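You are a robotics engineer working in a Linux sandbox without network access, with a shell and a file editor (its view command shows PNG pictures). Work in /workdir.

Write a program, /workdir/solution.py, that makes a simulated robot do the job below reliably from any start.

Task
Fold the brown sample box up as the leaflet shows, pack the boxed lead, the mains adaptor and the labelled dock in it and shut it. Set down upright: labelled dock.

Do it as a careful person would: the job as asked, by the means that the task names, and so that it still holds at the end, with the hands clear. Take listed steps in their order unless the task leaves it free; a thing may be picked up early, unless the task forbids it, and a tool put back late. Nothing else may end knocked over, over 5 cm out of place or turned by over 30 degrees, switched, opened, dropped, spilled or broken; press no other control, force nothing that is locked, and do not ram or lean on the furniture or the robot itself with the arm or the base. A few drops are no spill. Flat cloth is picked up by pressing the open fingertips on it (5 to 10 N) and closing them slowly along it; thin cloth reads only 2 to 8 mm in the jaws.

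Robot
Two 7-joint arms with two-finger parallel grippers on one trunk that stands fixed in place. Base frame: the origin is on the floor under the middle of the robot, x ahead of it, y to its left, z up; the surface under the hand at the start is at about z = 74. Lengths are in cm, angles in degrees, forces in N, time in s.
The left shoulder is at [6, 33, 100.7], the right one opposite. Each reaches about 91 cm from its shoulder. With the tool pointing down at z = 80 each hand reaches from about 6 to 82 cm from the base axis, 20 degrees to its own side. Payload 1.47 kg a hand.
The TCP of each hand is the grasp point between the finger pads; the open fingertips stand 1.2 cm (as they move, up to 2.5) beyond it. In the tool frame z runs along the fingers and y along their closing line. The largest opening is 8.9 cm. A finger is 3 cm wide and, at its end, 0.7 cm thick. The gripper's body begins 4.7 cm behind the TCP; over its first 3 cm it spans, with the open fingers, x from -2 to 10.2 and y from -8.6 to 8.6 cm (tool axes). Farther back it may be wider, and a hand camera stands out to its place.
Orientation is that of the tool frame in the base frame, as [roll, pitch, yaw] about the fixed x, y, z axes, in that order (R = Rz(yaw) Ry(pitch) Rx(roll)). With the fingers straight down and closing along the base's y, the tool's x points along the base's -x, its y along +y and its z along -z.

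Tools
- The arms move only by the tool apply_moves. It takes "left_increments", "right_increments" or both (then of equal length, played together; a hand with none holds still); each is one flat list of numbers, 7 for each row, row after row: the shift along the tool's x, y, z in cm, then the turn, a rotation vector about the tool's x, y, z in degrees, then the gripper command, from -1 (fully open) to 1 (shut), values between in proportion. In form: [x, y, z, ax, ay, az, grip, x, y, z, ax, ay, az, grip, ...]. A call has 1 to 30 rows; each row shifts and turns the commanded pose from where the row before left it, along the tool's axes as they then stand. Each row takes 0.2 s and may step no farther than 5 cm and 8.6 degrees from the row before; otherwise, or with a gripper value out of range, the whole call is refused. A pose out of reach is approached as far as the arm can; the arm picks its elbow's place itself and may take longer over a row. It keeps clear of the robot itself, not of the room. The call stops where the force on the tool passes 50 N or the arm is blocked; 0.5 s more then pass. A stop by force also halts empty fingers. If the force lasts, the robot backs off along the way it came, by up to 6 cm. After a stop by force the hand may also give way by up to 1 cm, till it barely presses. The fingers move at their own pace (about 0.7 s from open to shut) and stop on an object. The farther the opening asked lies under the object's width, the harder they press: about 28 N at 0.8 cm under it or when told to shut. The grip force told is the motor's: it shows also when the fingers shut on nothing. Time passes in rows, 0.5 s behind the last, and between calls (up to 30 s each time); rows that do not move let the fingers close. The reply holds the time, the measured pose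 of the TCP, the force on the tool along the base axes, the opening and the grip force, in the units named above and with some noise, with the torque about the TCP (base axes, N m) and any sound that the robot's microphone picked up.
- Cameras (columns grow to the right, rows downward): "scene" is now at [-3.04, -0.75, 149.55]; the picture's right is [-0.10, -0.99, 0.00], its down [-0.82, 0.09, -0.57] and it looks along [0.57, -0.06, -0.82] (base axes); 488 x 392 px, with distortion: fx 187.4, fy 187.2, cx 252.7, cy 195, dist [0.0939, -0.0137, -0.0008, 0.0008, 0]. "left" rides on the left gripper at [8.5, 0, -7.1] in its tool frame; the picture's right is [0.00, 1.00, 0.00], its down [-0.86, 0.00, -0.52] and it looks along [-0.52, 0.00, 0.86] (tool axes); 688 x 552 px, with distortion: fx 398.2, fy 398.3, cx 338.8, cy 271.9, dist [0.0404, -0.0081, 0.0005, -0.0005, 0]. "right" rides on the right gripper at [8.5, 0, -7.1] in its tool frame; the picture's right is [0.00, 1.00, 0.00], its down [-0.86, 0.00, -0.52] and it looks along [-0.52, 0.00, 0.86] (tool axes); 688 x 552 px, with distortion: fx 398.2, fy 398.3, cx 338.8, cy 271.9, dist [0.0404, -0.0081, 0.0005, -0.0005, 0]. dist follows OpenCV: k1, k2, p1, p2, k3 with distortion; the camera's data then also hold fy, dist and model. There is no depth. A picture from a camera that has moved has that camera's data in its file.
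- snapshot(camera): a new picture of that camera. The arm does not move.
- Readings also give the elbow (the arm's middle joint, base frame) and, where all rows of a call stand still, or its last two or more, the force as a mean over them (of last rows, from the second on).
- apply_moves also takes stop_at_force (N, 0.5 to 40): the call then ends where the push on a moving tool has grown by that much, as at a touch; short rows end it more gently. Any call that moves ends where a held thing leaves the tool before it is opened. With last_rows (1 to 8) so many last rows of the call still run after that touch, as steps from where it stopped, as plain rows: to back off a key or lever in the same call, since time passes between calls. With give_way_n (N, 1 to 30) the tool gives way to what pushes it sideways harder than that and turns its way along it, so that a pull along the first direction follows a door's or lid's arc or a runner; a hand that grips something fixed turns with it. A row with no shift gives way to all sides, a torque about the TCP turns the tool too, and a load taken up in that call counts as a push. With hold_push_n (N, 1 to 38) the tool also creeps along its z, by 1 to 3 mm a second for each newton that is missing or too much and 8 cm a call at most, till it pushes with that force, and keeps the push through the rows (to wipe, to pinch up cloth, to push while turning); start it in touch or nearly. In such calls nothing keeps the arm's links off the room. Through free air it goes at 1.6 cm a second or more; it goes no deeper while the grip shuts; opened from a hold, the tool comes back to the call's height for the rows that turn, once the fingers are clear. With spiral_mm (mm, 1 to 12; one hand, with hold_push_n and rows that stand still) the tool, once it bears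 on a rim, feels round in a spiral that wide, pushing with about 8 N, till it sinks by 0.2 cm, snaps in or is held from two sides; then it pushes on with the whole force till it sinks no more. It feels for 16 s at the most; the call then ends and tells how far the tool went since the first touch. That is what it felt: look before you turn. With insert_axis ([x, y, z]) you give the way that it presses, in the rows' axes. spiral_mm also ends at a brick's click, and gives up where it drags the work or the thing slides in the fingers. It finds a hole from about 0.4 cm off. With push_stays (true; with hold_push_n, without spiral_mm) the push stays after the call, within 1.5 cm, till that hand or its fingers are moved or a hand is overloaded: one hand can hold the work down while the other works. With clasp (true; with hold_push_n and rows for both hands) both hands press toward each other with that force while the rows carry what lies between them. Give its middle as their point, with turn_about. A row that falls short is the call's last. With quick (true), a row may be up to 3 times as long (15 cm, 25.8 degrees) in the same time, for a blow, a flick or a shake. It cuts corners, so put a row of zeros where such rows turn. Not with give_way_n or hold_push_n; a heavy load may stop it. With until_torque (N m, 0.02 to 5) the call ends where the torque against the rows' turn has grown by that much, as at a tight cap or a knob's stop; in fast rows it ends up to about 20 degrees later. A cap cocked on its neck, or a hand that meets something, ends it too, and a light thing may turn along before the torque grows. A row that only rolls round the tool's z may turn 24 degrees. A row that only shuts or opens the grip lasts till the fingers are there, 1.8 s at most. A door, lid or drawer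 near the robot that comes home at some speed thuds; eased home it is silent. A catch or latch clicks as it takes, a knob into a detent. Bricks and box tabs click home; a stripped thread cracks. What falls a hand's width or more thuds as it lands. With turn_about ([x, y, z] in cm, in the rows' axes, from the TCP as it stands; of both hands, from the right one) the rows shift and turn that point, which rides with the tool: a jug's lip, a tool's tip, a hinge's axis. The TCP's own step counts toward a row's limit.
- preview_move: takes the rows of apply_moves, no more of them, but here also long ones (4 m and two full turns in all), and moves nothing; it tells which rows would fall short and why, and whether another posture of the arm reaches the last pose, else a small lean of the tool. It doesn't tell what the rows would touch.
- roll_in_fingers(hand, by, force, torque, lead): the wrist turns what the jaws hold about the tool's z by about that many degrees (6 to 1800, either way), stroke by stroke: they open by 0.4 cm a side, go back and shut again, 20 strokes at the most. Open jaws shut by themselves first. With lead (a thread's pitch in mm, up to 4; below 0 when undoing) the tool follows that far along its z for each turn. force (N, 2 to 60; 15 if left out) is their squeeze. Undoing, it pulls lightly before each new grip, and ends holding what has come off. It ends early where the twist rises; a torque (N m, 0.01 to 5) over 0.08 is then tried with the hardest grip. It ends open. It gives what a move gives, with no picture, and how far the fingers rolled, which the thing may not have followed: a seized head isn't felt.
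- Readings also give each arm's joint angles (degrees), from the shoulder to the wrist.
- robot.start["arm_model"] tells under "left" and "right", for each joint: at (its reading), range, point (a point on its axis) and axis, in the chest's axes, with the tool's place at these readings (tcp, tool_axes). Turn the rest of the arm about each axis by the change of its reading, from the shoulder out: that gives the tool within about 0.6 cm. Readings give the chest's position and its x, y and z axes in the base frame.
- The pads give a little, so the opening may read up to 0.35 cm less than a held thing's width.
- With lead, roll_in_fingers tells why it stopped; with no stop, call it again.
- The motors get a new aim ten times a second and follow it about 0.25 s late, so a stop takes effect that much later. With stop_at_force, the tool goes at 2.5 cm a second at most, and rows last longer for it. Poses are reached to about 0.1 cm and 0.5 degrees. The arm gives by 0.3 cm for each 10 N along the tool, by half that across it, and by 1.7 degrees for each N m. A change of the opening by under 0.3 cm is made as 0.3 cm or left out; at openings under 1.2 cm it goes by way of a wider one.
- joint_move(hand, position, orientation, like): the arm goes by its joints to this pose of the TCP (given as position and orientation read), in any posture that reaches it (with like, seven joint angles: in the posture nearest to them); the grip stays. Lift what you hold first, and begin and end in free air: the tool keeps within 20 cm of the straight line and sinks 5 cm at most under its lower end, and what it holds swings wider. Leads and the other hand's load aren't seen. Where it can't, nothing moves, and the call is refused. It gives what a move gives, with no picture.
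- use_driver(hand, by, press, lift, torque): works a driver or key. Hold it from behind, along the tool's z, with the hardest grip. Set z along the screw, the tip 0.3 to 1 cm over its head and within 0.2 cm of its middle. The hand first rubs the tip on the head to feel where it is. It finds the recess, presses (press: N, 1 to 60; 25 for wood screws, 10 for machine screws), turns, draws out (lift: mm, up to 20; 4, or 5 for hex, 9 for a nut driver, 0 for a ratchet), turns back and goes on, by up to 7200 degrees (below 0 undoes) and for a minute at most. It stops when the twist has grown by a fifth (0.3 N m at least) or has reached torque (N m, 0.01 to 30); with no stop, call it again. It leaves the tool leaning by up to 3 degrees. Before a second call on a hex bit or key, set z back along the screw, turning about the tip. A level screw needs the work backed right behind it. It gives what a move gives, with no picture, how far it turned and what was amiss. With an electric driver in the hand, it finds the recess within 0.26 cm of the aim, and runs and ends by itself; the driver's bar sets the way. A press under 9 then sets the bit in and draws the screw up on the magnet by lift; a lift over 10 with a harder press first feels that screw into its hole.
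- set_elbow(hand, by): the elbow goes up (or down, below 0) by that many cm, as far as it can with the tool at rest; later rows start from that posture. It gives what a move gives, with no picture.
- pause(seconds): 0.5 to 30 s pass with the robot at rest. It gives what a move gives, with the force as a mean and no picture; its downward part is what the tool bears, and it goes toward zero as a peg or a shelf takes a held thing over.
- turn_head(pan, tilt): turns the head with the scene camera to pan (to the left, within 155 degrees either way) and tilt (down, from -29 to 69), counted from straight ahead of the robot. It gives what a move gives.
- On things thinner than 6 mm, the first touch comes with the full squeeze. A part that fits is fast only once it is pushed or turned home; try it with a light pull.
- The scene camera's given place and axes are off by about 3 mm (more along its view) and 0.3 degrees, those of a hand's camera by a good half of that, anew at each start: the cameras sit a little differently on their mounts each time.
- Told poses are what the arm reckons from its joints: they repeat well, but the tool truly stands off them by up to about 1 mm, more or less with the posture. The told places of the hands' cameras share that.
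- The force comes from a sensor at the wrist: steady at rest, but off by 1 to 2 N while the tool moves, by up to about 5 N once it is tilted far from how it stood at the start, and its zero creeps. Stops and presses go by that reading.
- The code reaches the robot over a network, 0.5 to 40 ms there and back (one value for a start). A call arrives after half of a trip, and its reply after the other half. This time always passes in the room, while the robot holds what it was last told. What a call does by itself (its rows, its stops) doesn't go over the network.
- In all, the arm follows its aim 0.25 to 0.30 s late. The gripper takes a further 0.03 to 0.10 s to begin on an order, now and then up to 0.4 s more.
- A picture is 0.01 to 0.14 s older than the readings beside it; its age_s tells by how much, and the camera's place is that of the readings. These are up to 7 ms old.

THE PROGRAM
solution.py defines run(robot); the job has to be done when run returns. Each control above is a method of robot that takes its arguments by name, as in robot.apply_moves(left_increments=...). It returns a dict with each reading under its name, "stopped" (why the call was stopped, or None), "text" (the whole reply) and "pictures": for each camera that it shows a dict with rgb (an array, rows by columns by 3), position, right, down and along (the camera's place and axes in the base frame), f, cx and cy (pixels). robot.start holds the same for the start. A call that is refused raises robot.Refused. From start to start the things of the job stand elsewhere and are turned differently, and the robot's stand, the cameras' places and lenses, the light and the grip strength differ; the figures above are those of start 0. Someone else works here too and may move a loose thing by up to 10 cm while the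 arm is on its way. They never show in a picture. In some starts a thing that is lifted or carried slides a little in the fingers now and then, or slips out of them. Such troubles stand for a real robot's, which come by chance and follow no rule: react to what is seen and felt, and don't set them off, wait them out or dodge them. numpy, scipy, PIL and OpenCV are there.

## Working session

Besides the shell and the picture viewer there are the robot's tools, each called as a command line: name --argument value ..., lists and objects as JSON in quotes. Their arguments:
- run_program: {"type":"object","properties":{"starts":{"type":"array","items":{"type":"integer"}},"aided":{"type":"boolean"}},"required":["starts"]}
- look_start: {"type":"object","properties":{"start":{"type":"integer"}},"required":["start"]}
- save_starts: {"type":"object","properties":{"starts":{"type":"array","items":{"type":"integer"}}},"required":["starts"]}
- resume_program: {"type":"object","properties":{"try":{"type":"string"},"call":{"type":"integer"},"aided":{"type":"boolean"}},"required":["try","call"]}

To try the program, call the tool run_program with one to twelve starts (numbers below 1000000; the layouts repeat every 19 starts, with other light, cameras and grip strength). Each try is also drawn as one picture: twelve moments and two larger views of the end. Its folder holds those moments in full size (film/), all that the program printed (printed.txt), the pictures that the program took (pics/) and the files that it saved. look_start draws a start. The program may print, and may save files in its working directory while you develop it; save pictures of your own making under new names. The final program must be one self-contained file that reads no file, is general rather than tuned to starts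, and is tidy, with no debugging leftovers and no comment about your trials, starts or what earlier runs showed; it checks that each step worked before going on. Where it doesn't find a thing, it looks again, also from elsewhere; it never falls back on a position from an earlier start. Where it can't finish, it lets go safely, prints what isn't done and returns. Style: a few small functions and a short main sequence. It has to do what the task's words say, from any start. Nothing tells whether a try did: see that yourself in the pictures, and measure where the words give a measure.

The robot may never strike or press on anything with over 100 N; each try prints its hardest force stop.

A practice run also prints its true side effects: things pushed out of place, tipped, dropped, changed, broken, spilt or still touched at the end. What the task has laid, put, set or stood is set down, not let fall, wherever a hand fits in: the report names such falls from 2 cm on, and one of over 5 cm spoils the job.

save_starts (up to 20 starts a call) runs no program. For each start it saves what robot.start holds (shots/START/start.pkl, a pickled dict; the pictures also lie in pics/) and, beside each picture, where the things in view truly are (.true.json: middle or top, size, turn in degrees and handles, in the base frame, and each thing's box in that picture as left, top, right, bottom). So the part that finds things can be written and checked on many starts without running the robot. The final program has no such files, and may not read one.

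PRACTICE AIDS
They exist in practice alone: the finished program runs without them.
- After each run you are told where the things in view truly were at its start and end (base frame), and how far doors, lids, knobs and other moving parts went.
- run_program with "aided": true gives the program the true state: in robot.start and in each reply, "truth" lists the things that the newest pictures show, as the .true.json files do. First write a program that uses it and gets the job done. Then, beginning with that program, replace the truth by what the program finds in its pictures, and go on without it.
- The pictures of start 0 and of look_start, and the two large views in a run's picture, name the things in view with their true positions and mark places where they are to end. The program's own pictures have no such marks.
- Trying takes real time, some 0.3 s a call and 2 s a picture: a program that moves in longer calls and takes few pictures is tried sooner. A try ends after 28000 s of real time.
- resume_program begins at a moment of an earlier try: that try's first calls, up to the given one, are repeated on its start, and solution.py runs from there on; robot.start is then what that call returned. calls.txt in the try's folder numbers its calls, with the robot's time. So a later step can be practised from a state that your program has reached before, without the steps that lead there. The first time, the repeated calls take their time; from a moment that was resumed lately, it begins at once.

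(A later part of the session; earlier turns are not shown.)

```bash
cd /workdir && cat devlib.py ops.py exp.py mk.sh
```

```text
import numpy as np, pickle
from scipy.spatial.transform import Rotation as Rot
np.set_printoptions(precision=2,suppress=True,linewidth=200)
def unit(v): v=np.array(v,float); return v/np.linalg.norm(v)
def frame(z,x):
    z=unit(z);x=np.array(x,float);x=unit(x-z*(x@z)); return np.c_[x,np.cross(z,x),z]
def rot(axis,deg): return Rot.from_rotvec(unit(axis)*np.radians(deg)).as_matrix()
def rpy(R): return list(Rot.from_matrix(R).as_euler('xyz',degrees=True))
def reach(w): return np.sqrt(5.5**2-(3.5465-(8.89-w)/2)**2)-2.99
class Bot:
    def __init__(s,robot):
        s.robot=robot; s.r=robot.start; s.p={}; s.R={}; s.w={}
        for h in('left','right'): s.sync(h); s.w[h]=s.r[h+'_opening'] if s.r[h+'_opening']>0.5 else 0
        s.T={}; s.note(s.r); s.K={h:Kin(MODEL,h) for h in('left','right')}
    def note(s,r):
        s.r={**s.r,**r}
        for h in('left','right'):
            if h+'_force' in r and h+'_mean force' not in r: s.r.pop(h+'_mean force',None)
        for t in r.get('truth',[]) if isinstance(r.get('truth',[]),list) else r['truth']['things']: s.T[t['name'].replace('brown sample box ','')]=t
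    def sync(s,h):
        s.p[h]=np.array(s.r[h+'_position']); s.R[h]=Rot.from_euler('xyz',s.r[h+'_orientation'],degrees=True).as_matrix()
    def jm(s,h,p,R,like=None):
        q,e=s.K[h].ik(np.array(p,float),R)
        if e>0.1: print('   ik error',h,p,e)
        kw={'like':[float(x) for x in np.degrees(q)]}
        s.note(s.robot.joint_move(hand=h,position=list(map(float,p)),orientation=rpy(R),**kw)); s.p[h]=np.array(p,float); s.R[h]=R
    def rows(s,h,way,step,turn):
        p,R,w=s.p[h],s.R[h],s.w[h]; out=[]
        for q,Q,ww in way:
            q=np.array(q,float); rv=Rot.from_matrix(R.T@Q).as_rotvec()
            n=max(1,int(np.ceil(max(np.linalg.norm(q-p)/step,np.degrees(np.linalg.norm(rv))/turn)-1e-6)))
            for i in range(1,n+1): out.append((p+(q-p)*i/n,R@Rot.from_rotvec(rv*i/n).as_matrix(),w+(ww-w)*i/n))
            p,R,w=q,Q,ww
        return out
    def go(s,step=3,turn=8,settle=0,opts={},**ways):
        P={h:s.rows(h,w,step,turn) for h,w in ways.items()}
        n=max(map(len,P.values()))+settle
        for h in P: P[h]+= [P[h][-1]]*(n-len(P[h]))
        for i in range(0,n,30):
            kw={}
            for h in P:
                inc=[]
                for q,Q,w in P[h][i:i+30]:
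                    inc+=[*(s.R[h].T@(q-s.p[h])),*Rot.from_matrix(s.R[h].T@Q).as_rotvec(degrees=True),float(np.clip(1-2*w/8.89,-1,1))]
                    s.p[h],s.R[h],s.w[h]=q,Q,w
                kw[h+'_increments']=[float(x) for x in inc]
            s.note(s.robot.apply_moves(**kw,**opts))
            odd=[l for l in s.r['text'].split('\n') if not l.startswith(('t:','left_','right_','chest','head','stopped','STOPPED','stops so far')) and 'joints allow' not in l and 'as much as was asked' not in l]
            if odd: print('   !!',odd)
            if any('out of reach' in l for l in odd): raise RuntimeError('short')
            if s.r['stopped'] or 'hold_push_n' in opts:
                if s.r['stopped'] and 'as much as was asked' not in s.r['stopped']: print('   stopped:',s.r['stopped'])
                for h in P: s.sync(h)
                if s.r['stopped']: break
        return s.r
    def snap(s,c):
        s.note(s.robot.snapshot(camera=c)); return s.r['pictures'][c]
    def show(s,tag,h=None):
        t=s.r.get('truth',[]); t=t if isinstance(t,list) else t['things']
        a=' '.join(f"{''.join(w[0] for w in x['name'].split()[3:])}={x['now']:.0f}" for x in t if 'now' in x)
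        b=[(x['centre'],x['yaw'],x['tilt']) for x in t if x['name']=='brown sample box']
        m='' if h is None else f"{h[0]} p={np.array(s.r[h+'_position'])} err={np.array(s.r[h+'_position'])-s.p[h]} F={np.array(s.r.get(h+'_mean force',s.r[h+'_force']))} w={s.r[h+'_opening']}"
        print(tag,m,a,b)
    def boxframe(s):
        b=s.T['brown sample box']; a=np.radians(b['yaw']-90)
        return np.array([*b['centre'][:2],74.0]),np.array([[np.cos(a),-np.sin(a),0],[np.sin(a),np.cos(a),0],[0,0,1]])
MODEL={'arm_model': {'left': {'at': [26.5, 4.8, 10.92, 92.95, -0.91, 82.24, -142.4], 'range': [[-175.0, 175.0], [-116.0, 118.0], [-175.0, 175.0], [-3.0, 181.0], [-175.0, 175.0], [-95.0, 178.0], [-175.0, 175.0]], 'point': [[6.0, 33.0, 0.0], [6.0, 33.0, 0.0], [8.2, 31.9, 29.2], [12.35, 28.72, 28.77], [40.17, 7.52, 31.88], [40.17, 7.52, 31.88], [46.21, 2.88, 22.19]], 'axis': [[0.0, 0.0, -1.0], [0.4463, 0.8949, 0.0], [-0.075, 0.0374, -0.9965], [0.6071, 0.7944, -0.0159], [-0.7861, 0.6035, 0.1334], [0.6089, 0.7933, -0.0002], [-0.0011, 0.0011, 1.0]], 'slides': [False, False, False, False, False, False, False], 'tcp': [46.23, 2.87, 7.21], 'tool_axes': [[-1.0, -0.0016, -0.0011], [-0.0016, 1.0, -0.0011], [0.0011, -0.0011, -1.0]]}, 'right': {'at': [-88.81, -28.48, 65.4, 106.7, 25.71, 86.37, 151.94], 'range': [[-175.0, 175.0], [-116.0, 118.0], [-175.0, 175.0], [-3.0, 181.0], [-175.0, 175.0], [-95.0, 178.0], [-175.0, 175.0]], 'point': [[6.0, -33.0, 0.0], [6.0, -33.0, 0.0], [5.71, -19.03, 25.75], [10.52, -20.85, 26.8], [42.66, -34.16, 31.63], [42.66, -34.16, 31.63], [49.37, -37.75, 21.93]], 'axis': [[0.0, 0.0, 1.0], [0.9998, 0.0207, 0.0], [-0.0099, 0.4767, 0.879], [0.3997, 0.8076, -0.4335], [0.8808, -0.4694, -0.0624], [0.4703, 0.8825, -0.0007], [0.0005, -0.001, -1.0]], 'slides': [False,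 False, False, False, False, False, False], 'tcp': [49.38, -37.76, 6.95], 'tool_axes': [[-1.0, -0.0002, -0.0005], [-0.0002, 1.0, -0.001], [0.0005, -0.001, -1.0]]}}, 'chest position': [-0.0, 0.0, 100.71]}

X,Y,Z=np.eye(3)
DOWN=-Z
class Job(Bot):
    def locate(s):
        s.o,s.B=s.boxframe()
    def hand(s,e): return 'left' if e*s.B[1,0]>0 else 'right'
    def W(s,p,R,w,loc=(0,0,0)):
        """waypoint: the point loc (from the middle of the fingertips, tool axes) at p, in box axes"""
        Q=s.B@R
        return s.o+s.B@np.array(p,float)-Q@(np.array(loc,float)+[0,0,reach(w)]),Q,w
    def tip(s,h,loc=(0,0,0)):
        Q=Rot.from_euler('xyz',s.r[h+'_orientation'],degrees=True).as_matrix()
        return s.B.T@(s.r[h+'_position']+Q@(np.array(loc,float)+[0,0,reach(max(0,s.r[h+'_opening']))])-s.o)
    def F(s,h): return s.B.T@np.array(s.r.get(h+'_mean force',s.r[h+'_force']))
    def mv(s,h,*way,**k): return s.go(**{h:list(way)},**k)
    def log(s,tag,h=None,loc=(0,0,0)):
        t=s.r.get('truth',[])
        a=' '.join(sorted(f"{''.join(w[0] for w in x['name'].split()[3:])}={x['now']:.0f}" for x in t if 'now' in x and abs(x['now'])>0.7))
        b=s.T['brown sample box']; d=s.B.T@(b['centre']-s.o)
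        a=' '.join(x for x in a.split() if x[:3] not in getattr(s,'mute',()))
        print(tag,'' if h is None else f"{s.tip(h,loc).round(1)} F{s.F(h).round(0)}",a,d.round(1),b['yaw'],b['tilt'] or '')
    def hold(s,e,u=5,v=0,lean=30,force=28,jump=True):
        h=s.hand(e); R=rot(Y,e*lean)@frame(DOWN,e*X); loc=(1.6,0,0)
        if jump: s.jm(h,*s.W((e*(u+3),v,14),R,0,loc)[:2])
        s.mv(h,s.W((e*u,v,8),R,0,loc),s.W((e*u,v,1),R,0,loc),settle=2)
        s.mv(h,s.W((e*u,v,-1),R,0,loc),step=0.2,opts={'stop_at_force':3})
        s.mv(h,(s.p[h],s.R[h],0),settle=5,opts={'hold_push_n':force,'push_stays':True,'insert_axis':[float(x) for x in s.R[h].T@DOWN]}); s.locate()
    def up(s,h,z=14):
        p=s.p[h].copy(); p[2]=74+z
        s.mv(h,(p,s.R[h],s.w[h]),settle=2); s.sync(h)
def cs(a): return np.array([np.cos(np.radians(a)),np.sin(np.radians(a))])
def slide(b,e,o,yaw):
    """press on the base with open fingers and move it to o, front direction yaw"""
    b.locate(); h=b.hand(e); R=frame(DOWN,e*X); w=8.0
    b.jm(h,*b.W((0,0,14),R,w)[:2])
    b.mv(h,b.W((0,0,1),R,w),settle=2)
    b.mv(h,b.W((0,0,-1),R,w),step=0.2,opts={'stop_at_force':3})
    z=b.tip(h)[2]
    b.mv(h,b.W((0,0,z-0.5),R,w),step=0.2,settle=2); b.log('pressed',h)
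    b.o=np.array([*o,74.]); b.B=rot(Z,yaw)
    b.mv(h,b.W((0,0,z-0.5),R,w),step=0.8,turn=3,settle=2); b.log('slid',h)
    b.up(h); b.locate()
class Fold:
    """a crease on the table: hinge point H, outward direction n, panel length L, worked by the back of the shut fingers"""
    def __init__(f,b,h,H,n,L,x):
        f.b,f.h,f.H,f.n,f.L=b,h,np.array(H,float),np.array(n,float),L
        f.R=frame(DOWN,x); f.loc=(0,-np.sign(f.R[:,1]@f.n)*0.6,0)
    def W(f,r,z): return f.b.W(f.H+r*f.n+z*Z,f.R,0,f.loc)
    def log(f,t): f.b.log(t,f.h,f.loc)
    def lift(f,P=10,top=55,v=True,stages=(20,40)):
        b,h,L=f.b,f.h,f.L; t=f.R[:,0]; yaw=np.cross(t,f.n)
        A=np.add(f.loc,(-1.6,0,0)); B=np.add(f.loc,(1.6,0,0))
        W=lambda r,z:b.W(f.H-1.6*t+r*f.n+z*Z,rot(yaw,5)@f.R,0,A)
        b.mv(h,W(L+0.9,10),W(L+0.9,0.5),step=4,settle=1)
        b.mv(h,W(L+0.9,0.1),step=0.2)
        push={'hold_push_n':4}
        def shift(ds,**k):
            p=b.p[h].copy(); b.mv(h,*[(p+b.B@(r*f.n+z*Z),b.R[h],0) for r,z in ds],**k)
        def turn(loc,axis,deg,dz=0,dr=0):
            c=np.add(loc,(0,0,reach(0))); Q=rot(b.B@axis,deg)@b.R[h]
            b.mv(h,(b.p[h]+b.R[h]@c-Q@c+dz*Z+dr*b.B@f.n,Q,0),turn=2.5)
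        shift([(0,0)],settle=2,opts=push)
        for i in range(8):
            F=b.F(h); need=P-(F@f.n-0.4*F[2])
            if need<1.5: break
            shift([(-(0.9 if i==0 else min(0.6,need*0.06)),0)],step=0.1,settle=1,opts=push)
        f.log('  in')
        turn(B,np.cross(Z,t),10,0.1); f.log('rolled')
        turn(A,yaw,-10,0.1,0.25); f.log('yawed')
        a0=np.degrees(0.6/L)
        for a1 in (*stages,top):
            shift([tuple(L*(cs(a)-cs(a0))) for a in np.linspace(a0,a1,6)[1:]],step=0.6); a0=a1
            f.log('lifted')
        shift([(2.5,0),(4,0)],step=1,settle=1); b.sync(h); f.log('rest')
    def arc(f,a,r=5):
        c,sn=cs(a)
        if a<90: return f.W(f.L*c+0.15*sn+0.3,max(0.5,f.L*sn-1.5))
        return f.W(r*c+0.15*sn,0.15+r*sn-0.15*c)
    def crease(f,top):
        b,h=f.b,f.h
        b.mv(h,f.W(f.L+1,5),f.W(f.L+1,1),step=2.5)
        b.mv(h,*[f.arc(a) for a in range(25,61,5)],step=0.6); f.log('60')
        b.mv(h,*[f.arc(a) for a in (70,80,*np.linspace(90,top,8))],step=1,settle=2); f.log('top')
        b.note(b.robot.pause(seconds=5))
        b.mv(h,*[f.arc(a) for a in np.linspace(top,90,4)],f.W(2,6),f.W(2,11),step=2); f.log('off')
def side(b,e,s,top=147):
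    f=Fold(b,b.hand(e),(e*3,s*11.15,0),s*Y,6.35,e*X)
    f.lift()
    if b.T['right side' if s>0 else 'left side']['now']<10: raise RuntimeError('slipped')
    b.locate(); f.crease(top)
def ear(b,e,s,tilt=87,top=145):
    h=b.hand(e); d=np.array([0,s*cs(tilt)[0],cs(tilt)[1]]); H=np.array([8.15 if e>0 else -8.5,s*11.15,0.15])
    near=s*b.B[0,1]<0
    def W(a,t,w,r=4.0):
        rad=rot(d,-e*s*a)@(e*X)
        return b.W(H+r*rad+t*d,frame(-d,rad if near else -rad),w)
    b.jm(h,*W(-10,11,3)[:2])
    b.mv(h,W(-10,9,4.5),W(-10,3.5,4.5),W(-5,3.5,2.5),W(0,3.5,0.6),step=2,turn=2,settle=3); b.log('fork',h)
    b.mv(h,*[W(a,3.5,0.6) for a in np.linspace(0,top,20)[1:]],settle=2); b.log('top',h)
    b.note(b.robot.pause(seconds=6))
    b.mv(h,*[W(a,3.5,0.6) for a in np.linspace(top,83,9)[1:]],W(83,3.5,2),W(83,12,2),step=2); b.log('off',h)
def front_crease(b):
    far=np.sign(b.B[0,1]); h=b.hand(1)
    f=Fold(b,h,(15.2,0,0),X,6.4,far*Y)
    b.jm(h,*f.W(7,12)[:2])
    f.lift(P=9,top=55); b.locate(); assert b.T['wall top']['now']>8
    f=Fold(b,h,(14.85,0,0),X,6.75,far*Y); f.crease(152); b.locate()
    f=Fold(b,h,(8.65,0,0),X,6.35,far*Y)
    b.mv(h,f.W(8,11)); f.lift(P=10,top=50); b.locate(); assert b.T['front wall']['now']>8
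def front_roll(b):
    far=np.sign(b.B[0,1]); h=b.hand(1)
    def W(Po,lean,w):
        R=rot(Y,lean)@frame(DOWN,far*Y)
        return b.W((Po[0],0,Po[1]),R,w,(0,np.sign(R[0,1])*w/2,0))
    def wall(a,lean=30):
        n=np.array([cs(a)[1],-cs(a)[0]])
        if a<90-lean: return W((8.65,0.15)+6.35*cs(a)+0.15*n-1.2*cs(90-lean),lean,8.8)
        return W((8.65,0.15)+5.1*cs(a)+0.15*n,lean,8.8)
    b.up(h,14)
    b.mv(h,W((17,11),30,8.8),W((16.5,2),30,8.8),W((15.3,1),30,8.8),step=2); b.log('seat',h)
    for A in (45,60,75,88):
        b.mv(h,*[wall(a) for a in np.linspace(A-15,A,4)],step=0.5,settle=1); b.log(A,h)
    b.mv(h,W((8.95,5.1),30,5.8),*[W((8.95,5.1),30,5.8)]*3); b.log('over',h)
    for a in range(180,271,10):
        Pi=(7.9,6.35)+4.3*cs(a)+0.15*np.array([cs(a)[1],-cs(a)[0]]); lean=20*(270-a)/90
        w=(8.9-Pi[0])/cs(lean)[0]
        b.mv(h,W((8.9,Pi[1]-w*cs(lean)[1]),lean,w),step=0.25,turn=2,settle=1); b.log(f"{a} w={b.r[h+'_opening']} g={b.r[h+'_finger_force']}",h)
    b.mv(h,(b.p[h],b.R[h],0.6),settle=4); b.log(f"w={b.r[h+'_opening']} g={b.r[h+'_finger_force']}",h)
    b.mv(h,(b.p[h],b.R[h],3),settle=4); b.up(h,14); b.log('free',h)
def front(b):
    far=np.sign(b.B[0,1]); h=b.hand(1)
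    f=Fold(b,h,(8.65,0,0),X,12.95,far*Y)
    b.jm(h,*f.W(13.5,12)[:2])
    f.lift(P=10,top=50,stages=(20,35)); b.locate(); assert b.T['front wall']['now']>8
    b.mv(h,f.W(f.L+1,9),f.W(f.L+1,1.5),step=2.5)
    b.mv(h,*[f.arc(a) for a in range(20,81,5)],step=1); f.log('80')
    def top(a):
        k=np.clip((a-150)/40,0,1); c=np.array([-0.75*k,6.35]); r=5.5-0.9*k
        return f.W(*(c+r*cs(a)+0.15*np.array([cs(a)[1],-cs(a)[0]])))
    for a in range(105,271,15):
        b.mv(h,top(a-7),top(a),step=0.4,settle=1); f.log(a)
    b.mv(h,f.W(-0.7,1.8),step=0.2,settle=2); f.log('home')
    b.mv(h,f.W(-3,2),f.W(-3,12),step=1); f.log('free')
HB=np.array([-8.65,0,0.15])
def ell(e): return np.array([-cs(e)[0],0,cs(e)[1]])
def nrm(e): return np.array([cs(e)[1],0,cs(e)[0]])
def ang(b,k): return b.T[k]['now']
def grip_front(b,phi=0,v=0):
    far=np.sign(b.B[0,1]); h=b.hand(1); R=rot(X,far*phi)@frame(DOWN,far*Y)
    b.mv(h,b.W((8.3,v,12),R,3.5),b.W((8.3,v,2.5),R,3.5),settle=1)
    b.mv(h,b.W((8.3,v,2.5),R,0.3),settle=4)
    return R
def pitch(b,R,top=60):
    h=b.hand(1); p=np.array([8.3,0,2.5])
    W=lambda a:b.W(HB+rot(Y,-a)@(p-HB),rot(Y,-a)@R,0.3)
    for A in (20,40,top): b.mv(h,*[W(a) for a in np.linspace(A-20,A,5)],step=1,settle=1); b.log(f'pitch {A}',h)
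    b.note(b.robot.pause(seconds=4))
    b.mv(h,*[W(a) for a in np.linspace(top,0,13)],step=1.5,settle=2); b.log('down',h)
def flap_pose(b,e,a,w,r=2.5):
    far=np.sign(b.B[0,1])
    return b.W(HB+22.6*ell(e)+r*ell(e+a),frame(-ell(e+a),far*Y),w)
def raise_back(b):
    h=b.hand(-1); e=ang(b,'back wall')+ang(b,'lid')*0.75
    b.jm(h,*flap_pose(b,e+25,0,6,12)[:2]); b.w[h]=b.r[h+'_opening']
    b.mv(h,flap_pose(b,e,0,6,8),flap_pose(b,e,0,6),settle=1)
    b.mv(h,flap_pose(b,e,0,0.8),settle=3); b.log('forked',h)
    b.mv(h,*[flap_pose(b,x,0,0.8) for x in np.linspace(e,93,15)],step=2,settle=2); b.log('upright',h)
    b.note(b.robot.pause(seconds=5))
    b.mv(h,*[flap_pose(b,x,0,0.8) for x in np.linspace(93,45,10)],flap_pose(b,45,0,5),flap_pose(b,45,0,5,10),step=2,settle=1); b.log('rest',h)
def present(b,o,yaw):
    h=b.hand(1); p=b.B.T@(b.p[h]-b.o); R=b.B.T@b.R[h]
    b.o=np.array([*o,74.]); b.B=rot(Z,yaw)
    b.mv(h,(b.o+b.B@p,b.B@R,b.w[h]),step=1,turn=3,settle=2); b.log('moved',h); b.locate()
def wing_fork(b,s,top=105,et=58):
    h=b.hand(-1); e0=ang(b,'back wall')+ang(b,'lid')*0.7; far=np.sign(b.B[0,1])
    psi,cam=(0,1) if s==far else (20,-1)
    def W(e,a,w,out=0,et=et):
        rad=lambda e:cs(a)[0]*s*Y+cs(a)[1]*nrm(e)
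        back=cs(psi)[0]*ell(et)+cs(psi)[1]*rad(et)
        return b.W(HB+18.6*ell(e)+s*10.7*Y+3.8*rad(e)+out*back,frame(-back,cam*rad(et)),w)
    b.jm(h,*W(e0,0,6,10)[:2])
    b.mv(h,W(e0,0,6,7),W(e0,0,6),step=2,settle=1)
    b.mv(h,*[W(e,0,w) for e,w in np.linspace((e0,6),(et,1.5),6)],W(et,0,0),settle=4); b.log('forked',h)
    b.mv(h,*[W(et,a,0) for a in np.linspace(0,top,15)],settle=2); b.log('top',h)
    b.note(b.robot.pause(seconds=3))
    e=e0+5
    b.mv(h,*[W(x,a,0,0,x) for x,a in np.linspace((et,top),(e,60),8)],*[W(e,60,3,0,e)]*3,W(e,60,3,8,e),step=2,settle=1); b.log('off',h)
def flap_fork(b,top=105):
    h=b.hand(-1); e=ang(b,'back wall')+ang(b,'lid')*0.75
    b.jm(h,*flap_pose(b,e,0,5,10)[:2])
    b.mv(h,flap_pose(b,e,0,5,8),flap_pose(b,e,0,5),settle=1)
    b.mv(h,flap_pose(b,e,0,0),settle=4); b.log('forked',h)
    b.mv(h,*[flap_pose(b,x,a,0) for x,a in np.linspace((e,0),(22,top),16)],settle=2); b.log('top',h)
    b.note(b.robot.pause(seconds=3))
    b.mv(h,*[flap_pose(b,x,a,0) for x,a in np.linspace((22,top),(e-3,58),8)],*[flap_pose(b,e-3,58,3)]*3,flap_pose(b,e-3,58,3,9),step=2,settle=1); b.log('off',h)
def wing_press(b,s,top=155):
    h=b.hand(-1); e0=ang(b,'back wall')+ang(b,'lid')*0.7; far=np.sign(b.B[0,1])
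    R0=frame(DOWN,-X); loc=(0,-np.sign(R0[1,1]*s)*0.6,0)
    def W(e,dv,dn): return b.W(HB+16.6*ell(e)+s*(10.7+dv)*Y+dn*nrm(e),rot(Y,e/2)@R0,0,loc)
    b.jm(h,*W(e0,6.5,12)[:2])
    b.mv(h,W(e0,6.5,7),W(e0,6,3),step=2)
    b.mv(h,W(e0,0,3),W(e0-5,-2.5,3),step=0.7,settle=1); b.log('over',h)
    b.mv(h,*[W(e,-2.5,3) for e in np.linspace(e0-5,0,6)],step=1,settle=1); b.log('down',h)
    c,sn=cs(top)
    b.mv(h,W(0,4.3*c+0.15*sn,4.3*sn-0.15*c),step=0.4,settle=2); b.log('top',h)
    b.note(b.robot.pause(seconds=5))
    b.mv(h,W(0,-2.5,3),W(10,1,3.5),W(20,3,4),W(e0,3,10),step=1,settle=3); b.log('off',h)
def press(b,h,u,v,R,loc,force):
    b.mv(h,b.W((u,v,9),R,0,loc),b.W((u,v,1),R,0,loc),settle=2)
    b.mv(h,b.W((u,v,-1),R,0,loc),step=0.2,opts={'stop_at_force':4})
    b.mv(h,(b.p[h],b.R[h],0),settle=5,opts={'hold_push_n':force,'push_stays':True,'insert_axis':[float(x) for x in b.R[h].T@DOWN]}); b.locate()
def hold_lid(b):
    h=b.hand(1); far=np.sign(b.B[0,1]); R=rot(Y,25)@frame(DOWN,far*Y); loc=(0,0.6*np.sign(R[0,1]),0)
    b.mv(h,b.W((-10,0,16),R,0,loc))
    press(b,h,-17.5,0,R,loc,25)
def wing(b,s,top=158,lift=True):
    f=Fold(b,b.hand(-1),(-25.2,s*10.7,0),s*Y,5.6,-X)
    b.mv(f.h,f.W(7,12))
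    if lift: f.lift(); b.locate()
    f.crease(top)
def lift_lid(b):
    h=b.hand(-1); e=ang(b,'back wall')+ang(b,'lid')*0.7; a=ang(b,'lid flap')
    b.mv(h,flap_pose(b,e,a,4,12),flap_pose(b,e,a,4,2.8),settle=1)
    b.mv(h,flap_pose(b,e,a,0,2.8),settle=4); b.log('forked',h)
    b.mv(h,*[flap_pose(b,x,a,0,2.8) for x in np.linspace(e,70,12)],step=2,settle=2); b.log('up',h)
    b.mv(h,*[flap_pose(b,x,a,0,2.8) for x in np.linspace(70,35,7)],*[flap_pose(b,35,a,3,2.8)]*4,flap_pose(b,35,a,3,9),step=2,settle=2); b.log('off',h)
def lid_touch(b,beta,lam,a,lean=40,depth=0.15):
    """fingertip on the outer face of the lid, a from its hinge"""
    e=beta+lam; R=rot(Y,-lean)@frame(DOWN,-X)
    loc=(-1.6 if e<180-lean else 1.6,0,0)
    k=np.clip((e-(170-lean))/20,0,1)
    return b.W(HB+6.3*ell(beta)+a*ell(e)-depth*nrm(e),R,0,(-1.6+3.2*k,0,0))
def shut(b):
    h=b.hand(-1); e=ang(b,'back wall')+ang(b,'lid')*0.7
    b.mv(h,lid_touch(b,e+10,0,27),lid_touch(b,e-10,0,24),lid_touch(b,e-10,0,14.5),step=2,settle=1); b.log('under',h)
    b.mv(h,*[lid_touch(b,x,0,a) for x,a in np.linspace((e-10,14.5),(60,14),6)],*[lid_touch(b,x,0,a) for x,a in np.linspace((60,14),(90,6),7)],step=1.2,settle=1); b.log('upright',h)
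    for lam in (15,30,37,44,51,58,64):
        b.mv(h,lid_touch(b,91,lam-4,6),lid_touch(b,91,lam,6),step=0.4,settle=1); b.log(lam,h)
def back_tip(b,u,z,lean,v=0):
    far=np.sign(b.B[0,1]); R=rot(Y,-lean)@frame(DOWN,far*Y)
    return b.W((u,v,z),R,0,(0,0.6*np.sign(R[0,1]),0))
def flap_crease(b,top=176):
    h=b.hand(-1); H=np.array([-31.26,0.15])
    def arc(a,r=4.0):
        c,sn=cs(a); return back_tip(b,H[0]-r*c-0.15*sn,H[1]+r*sn-0.15*c+0.3*(a>150),15)
    b.mv(h,back_tip(b,-38,12,15),back_tip(b,-37,3.5,15))
    b.mv(h,*[arc(a) for a in np.linspace(60,top,12)],step=1,settle=2); b.log('flap top',h)
    b.mv(h,(b.p[h],b.R[h],0),settle=5,opts={'hold_push_n':6,'insert_axis':[float(x) for x in b.R[h].T@DOWN]}); b.log('pressed',h)
    b.note(b.robot.pause(seconds=6)); b.log('held',h)
    b.mv(h,*[arc(a) for a in np.linspace(top,90,6)],back_tip(b,-35,6,15),back_tip(b,-38,14,15),step=2,settle=2); b.log('off',h)
def lt(b,beta,lam,a,lean=50,depth=0.15):
    e=beta+lam; P=HB+6.3*ell(beta)+a*ell(e)-depth*nrm(e)
    return back_tip(b,P[0],P[2],lean)
def run(robot):
    b=Job(robot); b.w['left']=0; b.w['right']=0; b.snap('scene'); b.locate(); b.mute=('lfe','rfe','iw=','fw=','ls=','rs=','lbe','rbe','llw','rlw')
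    h='right'; b.log('start')
    b.mv(h,b.W((-36,0,15),frame(DOWN,-X),0))
    b.jm(h,*back_tip(b,-42,22,50)[:2])
    b.up('left',17); b.locate()
    R=grip_front(b); b.locate(); b.snap('scene'); b.log('grip')
    pitch(b,R,75); b.locate()
    b.mv('left',b.W((8.3,0,2.5),R,3),settle=3); b.up('left',14)
    R=rot(Y,30)@frame(DOWN,X); loc=(-1.6,0,0)
    b.jm('left',*b.W((14,0,13),R,3,loc)[:2]); b.locate()
    L=lambda u,z:b.W((u,0,z),R,7,loc)
    b.mv('left',L(12,5.3),L(8.9,5.3),step=1.5,settle=1); b.log('stop','left',loc)
    b.mv(h,back_tip(b,-34,9,47),back_tip(b,-33,2.6,47),back_tip(b,-29,2.6,47),step=2,settle=1); b.log('under',h)
    b.mv(h,*[lt(b,x,0,a,47) for x,a in np.linspace((15,14),(55,14),6)],*[lt(b,x,0,a,55) for x,a in np.linspace((55,14),(90,6),7)],step=1.2,settle=1); b.log('upright',h)
    b.mv(h,*[lt(b,91,lam,6,55) for lam in range(6,37,6)],*[lt(b,91,lam,a,55) for lam,a in np.linspace((36,6),(55,8),5)],step=0.4,settle=2); b.log(55,h)
    b.snap('scene')
    def flap(lam,a,r): 
        P=HB+6.3*Z+16.31*ell(90+lam)+r*ell(90+lam+a)-0.15*nrm(90+lam+a); return L(P[0],P[2])
    b.mv('left',L(12.5,5.5),L(12.5,15.5),flap(60,35,4.3),step=2,settle=2); b.log('above','left',loc)
    for lam,a,r in ((60,58,4.3),(61,70,4.1),(62,82,3.9),(63,94,3.7),(65,105,3.5),(70,105,3.3),(75,105,3.1)):
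        b.go(left=[flap(lam,a,r)],right=[lt(b,91,lam-3,8+(lam-60)/10,55)],step=0.3,settle=2); b.log(f'{lam} {a}','left',loc)
    b.snap('scene')
    b.mv('left',L(12,9),L(12,5.3),L(9.0,5.3),step=1.5,settle=1); b.log('stop','left',loc)
    for lam in (78,83,87,90):
        a=9.5+(lam-72)/18*4; lean=55-(lam-72)/18*15
        b.mv(h,lt(b,91,lam,a,lean),step=0.3,settle=2); b.log(lam,h)
        if b.F(h)[2]>20: break
    b.mv(h,(b.p[h],b.R[h],0),settle=25,opts={'hold_push_n':12,'insert_axis':[float(x) for x in b.R[h].T@DOWN]}); b.log('pressed',h)
    b.up(h,25); b.mv('left',L(14,6),L(14,20)); b.snap('scene'); b.log('end',h)
    for i in range(3):
        b.note(robot.pause(seconds=20)); b.snap('scene'); print([b.T[k]['now'] for k in('wall top','inner wall','lid','back wall','lid flap')])
    b.locate(); R=frame(DOWN,Y*np.sign(b.B[0,1]))
    b.mv(h,back_tip(b,-25,25,30))
    b.jm('left',*b.W((7.9,0,16),R,0)[:2]); b.w['left']=7
    b.mv('left',b.W((7.9,0,12),R,0),b.W((7.9,0,7.5),R,0),settle=3)
    b.mv('left',b.W((7.9,0,5.5),R,0),step=0.2,opts={'stop_at_force':3})
    for f in (10,20,30):
        b.mv('left',(b.p['left'],b.R['left'],0),settle=8,opts={'hold_push_n':f}); b.log(f,'left')
    b.up('left',22); b.snap('scene'); b.log('end'); b.snap('left')
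cd /workdir; cat devlib.py kin.py ops.py exp.py > solution.py; python3 -c "import solution"
```

```bash
cd /workdir && cat vt.py t1.py lib.py kin.py kt.py; sed -n '/^def run/,$p' runs/032_start5/solution.py; echo ------; sed -n '/^def run/,$p' runs/033_start5/solution.py; echo -----;  sed -n '/^def run/,$p' runs/034_start5/solution.py
```

```text
import glob,json,time
exec(open('src/a_geometry.py').read()); exec(open('src/b_vision.py').read())
from lib import loadpic
np.set_printoptions(precision=2,suppress=True,linewidth=200)
def V(f):
    f=f[:-4] if f.endswith('.png') else f
    return View(f.split('_')[-1],loadpic(f))
def overlay(v,st,crop=True,solids=None):
    im=np.clip(v.rgb*1.3,0,255).astype(np.uint8).copy()
    solids=solids or box_solids(st)
    idx,sh,px,n=outline_points(v,solids,st); off=edge_offsets(v,px,n,4)
    for p,o in zip(px,off): cv2.circle(im,tuple(np.round(p*16).astype(int)),20,(255,0,0) if np.isnan(o) else (0,255,0) if abs(o)<1.5 else (255,255,0),-1,shift=4)
    lo=np.maximum(px.min(0).astype(int)-30,0); hi=px.max(0).astype(int)+30
    if crop: im=im[lo[1]:hi[1],lo[0]:hi[0]]
    return im.transpose(1,0,2)[::-1,::-1]
def tile(ims,n,name='v.png',scale=1):
    H=max(i.shape[0] for i in ims); W=max(i.shape[1] for i in ims)
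    ims=[np.pad(i,((0,H-i.shape[0]),(0,W-i.shape[1]),(0,0))) for i in ims]; ims+=[ims[0]*0]*(-len(ims)%n)
    im=np.vstack([np.hstack(ims[k:k+n]) for k in range(0,len(ims),n)])
    cv2.imwrite(name,cv2.resize(im,None,fx=scale,fy=scale,interpolation=cv2.INTER_AREA)[:,:,::-1])
POSE={'x':2,'y':2,'yaw':5}
def mounts(*c): return {(k,i):MOUNT_ERROR[k][i] for k in c for i in range(6)}
exec(open('vt.py').read())
for i in range(19):
    t0=time.time(); v=V(f'shots/{i}/pics/000_scene'); st=new_state(); t1=time.time()
    search_pose(v,st,range(0,360,5)); search_pose(v,st,range(-6,7,2)); t2=time.time()
    n=refine([v],st,{**POSE,**mounts('scene')})
    T=json.load(open(f'shots/{i}/pics/000_scene.true.json'))['things'][0]
    print(i,np.array([st['x']-T['centre'][0],st['y']-T['centre'][1],wrap(st['yaw']-T['yaw']+90)]),round(n),np.array([t1-t0,t2-t1,time.time()-t2]))
import json,numpy as np,cv2
def loadpic(p):
    d=json.load(open(p+'.json')); d={k:(np.array(v) if isinstance(v,list) else v) for k,v in d.items()}
    d['rgb']=cv2.imread(p+'.png')[:,:,::-1].copy(); return d
def project(pic,P):
    Q=np.asarray(P,float)-pic['position']
    z=Q@pic['along']; x=Q@pic['right']/z; y=Q@pic['down']/z
    k1,k2,p1,p2,k3=pic['dist']; r2=x*x+y*y; f=1+k1*r2+k2*r2*r2+k3*r2**3
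    u=pic['f']*(x*f+2*p1*x*y+p2*(r2+2*x*x))+pic['cx']; v=pic['fy']*(y*f+p1*(r2+2*y*y)+2*p2*x*y)+pic['cy']
    bad=(z<=0)|(r2>3.5)
    return np.where(bad,-1e4,u),np.where(bad,-1e4,v)
def ortho(pic,o,ex,ey,xr,yr,res):
    X,Y=np.meshgrid(np.arange(*xr,res),np.arange(*yr,res))
    P=np.array(o)+X[...,None]*np.array(ex)+Y[...,None]*np.array(ey)
    u,v=project(pic,P)
    return cv2.remap(pic['rgb'],u.astype('f'),v.astype('f'),cv2.INTER_CUBIC)
class Kin:
    def __init__(s,start,h):
        m=start['arm_model'][h]; C=np.array(start['chest position']); s.h=h
        s.q0=np.radians(m['at']); s.pt=np.array(m['point'])+C; s.ax=np.array([unit(a) for a in m['axis']])
        s.tcp=np.array(m['tcp'])+C; s.R0=Rot.from_matrix(np.array(m['tool_axes']).T).as_matrix(); s.lim=np.radians(m['range'])
    def fk(s,q):
        Rs=Rot.from_rotvec(s.ax*(q-s.q0)[:,None]).as_matrix()
        R=np.eye(3); t=np.zeros(3); pts=[]; axs=[]
        for i in range(7):
            pts.append(R@s.pt[i]+t); axs.append(R@s.ax[i])
            t=t+R@(s.pt[i]-Rs[i]@s.pt[i]); R=R@Rs[i]
        return R@s.tcp+t,R@s.R0,np.array(pts),np.array(axs)
    def ik(s,p,R,q=None,pull=0.3):
        """posture with the elbow up (joint 3 near 0)"""
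        if q is None:
            d=p-25*R[:,2]-s.pt[0]; az=np.arctan2(d[1],d[0])*s.ax[0,2]
            q=np.array([az,0,0,1.5,0,1.4,0.])
            _,Q,_,axs=s.fk(q); x=R[:,0]
            q[6]=np.arctan2(np.cross(Q[:,0],x)@axs[6],Q[:,0]@x)
        q=q.copy()
        for it in range(60):
            pp,Q,pts,axs=s.fk(q)
            e=np.r_[(p-pp)/30,Rot.from_matrix(R@Q.T).as_rotvec()]
            J=np.r_[np.cross(axs,pp-pts).T/30,axs.T]
            Ji=J.T@np.linalg.inv(J@J.T+1e-3*np.eye(6))
            g=np.zeros(7); g[2]=-q[2]*pull*(it<45)
            d=Ji@e+g-Ji@(J@g); d*=min(1,0.4/max(1e-9,np.abs(d).max()))
            q=np.clip(q+d,s.lim[:,0],s.lim[:,1])
        return q,np.linalg.norm(e)*30
exec(open('devlib.py').read()); exec(open('kin.py').read()); exec(open('ops.py').read())
K={h:Kin(MODEL,h) for h in('left','right')}
def Wd(o,B,p,R,w,loc=(0,0,0)):
    Q=B@R; return o+B@np.array(p,float)-Q@(np.array(loc,float)+[0,0,reach(w)]),Q
def chk(tag,h,poses,q=None,verbose=True):
    worst=0; Q=[]
    for p,R in poses:
        q,e=K[h].ik(p,R,q,pull=0.3 if not Q else 0.02); worst=max(worst,e); Q.append(np.degrees(q))
    Q=np.array(Q)
    if verbose: print(tag,h,'err %.2f'%worst,'jump %.0f'%np.abs(np.diff(Q,axis=0)).max(),Q[0].round(0),Q[-1].round(0))
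    return worst,Q
def run(robot):
    b=Job(robot); b.w['left']=b.w['right']=0; b.locate(); b.mute=('lbe','rbe')
    far=np.sign(b.B[0,1]); h=b.hand(1); print(h,far)
    def W(Po,lean,w,phi=0,v=0):
        R=rot(Y,lean)@rot(X,far*phi)@frame(DOWN,far*Y)
        return b.W((Po[0],v,Po[1]),R,w,(0,np.sign(R[0,1])*w/2,0))
    def wall(a,lean=30):
        n=np.array([cs(a)[1],-cs(a)[0]])
        return W((8.65,0.15)+5.1*cs(a)+0.15*n,lean,8.8)
    b.up(h,15)
    b.mv(h,W((16,13),30,8.8),W((15,4),30,8.8),wall(48),step=2); b.log('seat',h)
    for A in (60,75,88):
        b.mv(h,*[wall(a) for a in np.linspace(A-12,A,4)],step=0.5,settle=1); b.log(A,h)
    b.mv(h,W((8.95,5.1),30,5.8),*[W((8.95,5.1),30,5.8)]*3); b.log('over',h)
    for a in range(180,261,10):
        Pi=(7.9,6.5)+4.0*cs(a)+0.15*np.array([cs(a)[1],-cs(a)[0]]); lean=20*(260-a)/80
        w=(8.9-Pi[0])/cs(lean)[0]
        b.mv(h,W((8.9,Pi[1]-w*cs(lean)[1]),lean,w),step=0.25,turn=2,settle=1); b.log(f"{a} w={b.r[h+'_opening']} g={b.r[h+'_finger_force']}",h)
    b.mv(h,W((8.85,2.6),0,w,30,far*2),step=0.5,turn=4,settle=1); b.log(f"lean w={b.r[h+'_opening']} g={b.r[h+'_finger_force']}",h)
    b.mv(h,W((8.85,2.6),0,1.25,30,far*2),settle=3); b.log(f"w={b.r[h+'_opening']} g={b.r[h+'_finger_force']}",h)
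    for z in (2.2,1.9,1.6,1.3,1.0,0.7,0.4):
        b.mv(h,W((8.85,z),0,1.25,30,far*2),step=0.15,settle=2); b.log(f"w={b.r[h+'_opening']} g={b.r[h+'_finger_force']}",h)
        if b.F(h)[2]>28: break
    b.snap('scene')
    b.mv(h,W((9.8,z+1),0,3.5,30,far*2),settle=4); b.up(h,16); b.log('free',h)
    b.snap(h)
------
def run(robot):
    b=Job(robot); b.w['right']=0; b.locate(); b.mute=('lbe','rbe')
    far=np.sign(b.B[0,1]); h=b.hand(1)
    def W(Po,lean,w,phi=0,v=0):
        R=rot(Y,lean)@rot(X,far*phi)@frame(DOWN,far*Y)
        return b.W((Po[0],v,Po[1]),R,w,(0,np.sign(R[0,1])*w/2,0))
    b.mv(h,W((8.8,2.2),0,1.96,30,far*2),settle=1)
    b.w[h]=1.0
    b.mv(h,W((8.8,2.2),0,1.0,30,far*2),settle=5); b.log(f"w={b.r[h+'_opening']} g={b.r[h+'_finger_force']}",h)
    for z in (1.6,1.3,1.0,0.7,0.4,0.1,-0.2):
        b.mv(h,W((8.8,z),0,1.0,30,far*2),step=0.15,settle=2); b.log(f"w={b.r[h+'_opening']} g={b.r[h+'_finger_force']}",h)
        if b.F(h)[2]>36: break
    b.mv(h,W((9.8,2.5),0,3.5,30,far*2),settle=4); b.up(h,16); b.log('free',h)
    b.snap(h)
-----
def run(robot):
    b=Job(robot); b.w['right']=0; b.locate(); b.mute=('lbe','rbe')
    far=np.sign(b.B[0,1]); h=b.hand(1)
    def lg(t):
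        T=b.T; b.log(f"{t} w={b.r[h+'_opening']} g={b.r[h+'_finger_force']} {[T[k]['now'] for k in ('front wall','wall top','inner wall','left side','right side')]}",h)
    lg('start')
    for w in (0.7,0.3):
        b.w[h]=w
        b.mv(h,(b.p[h],b.R[h],w),settle=6); lg(w)
    for i in range(4):
        if b.F(h)[2]>34: break
        b.mv(h,(b.p[h]-0.3*Z,b.R[h],w),step=0.15,settle=2); lg('down')
    b.mv(h,(b.p[h]+1.5*Z,b.R[h],w),settle=2); lg('up')
    b.mv(h,(b.p[h],b.R[h],3.5),settle=4); lg('open'); b.up(h,16); b.log('free',h)
    b.snap(h)
```

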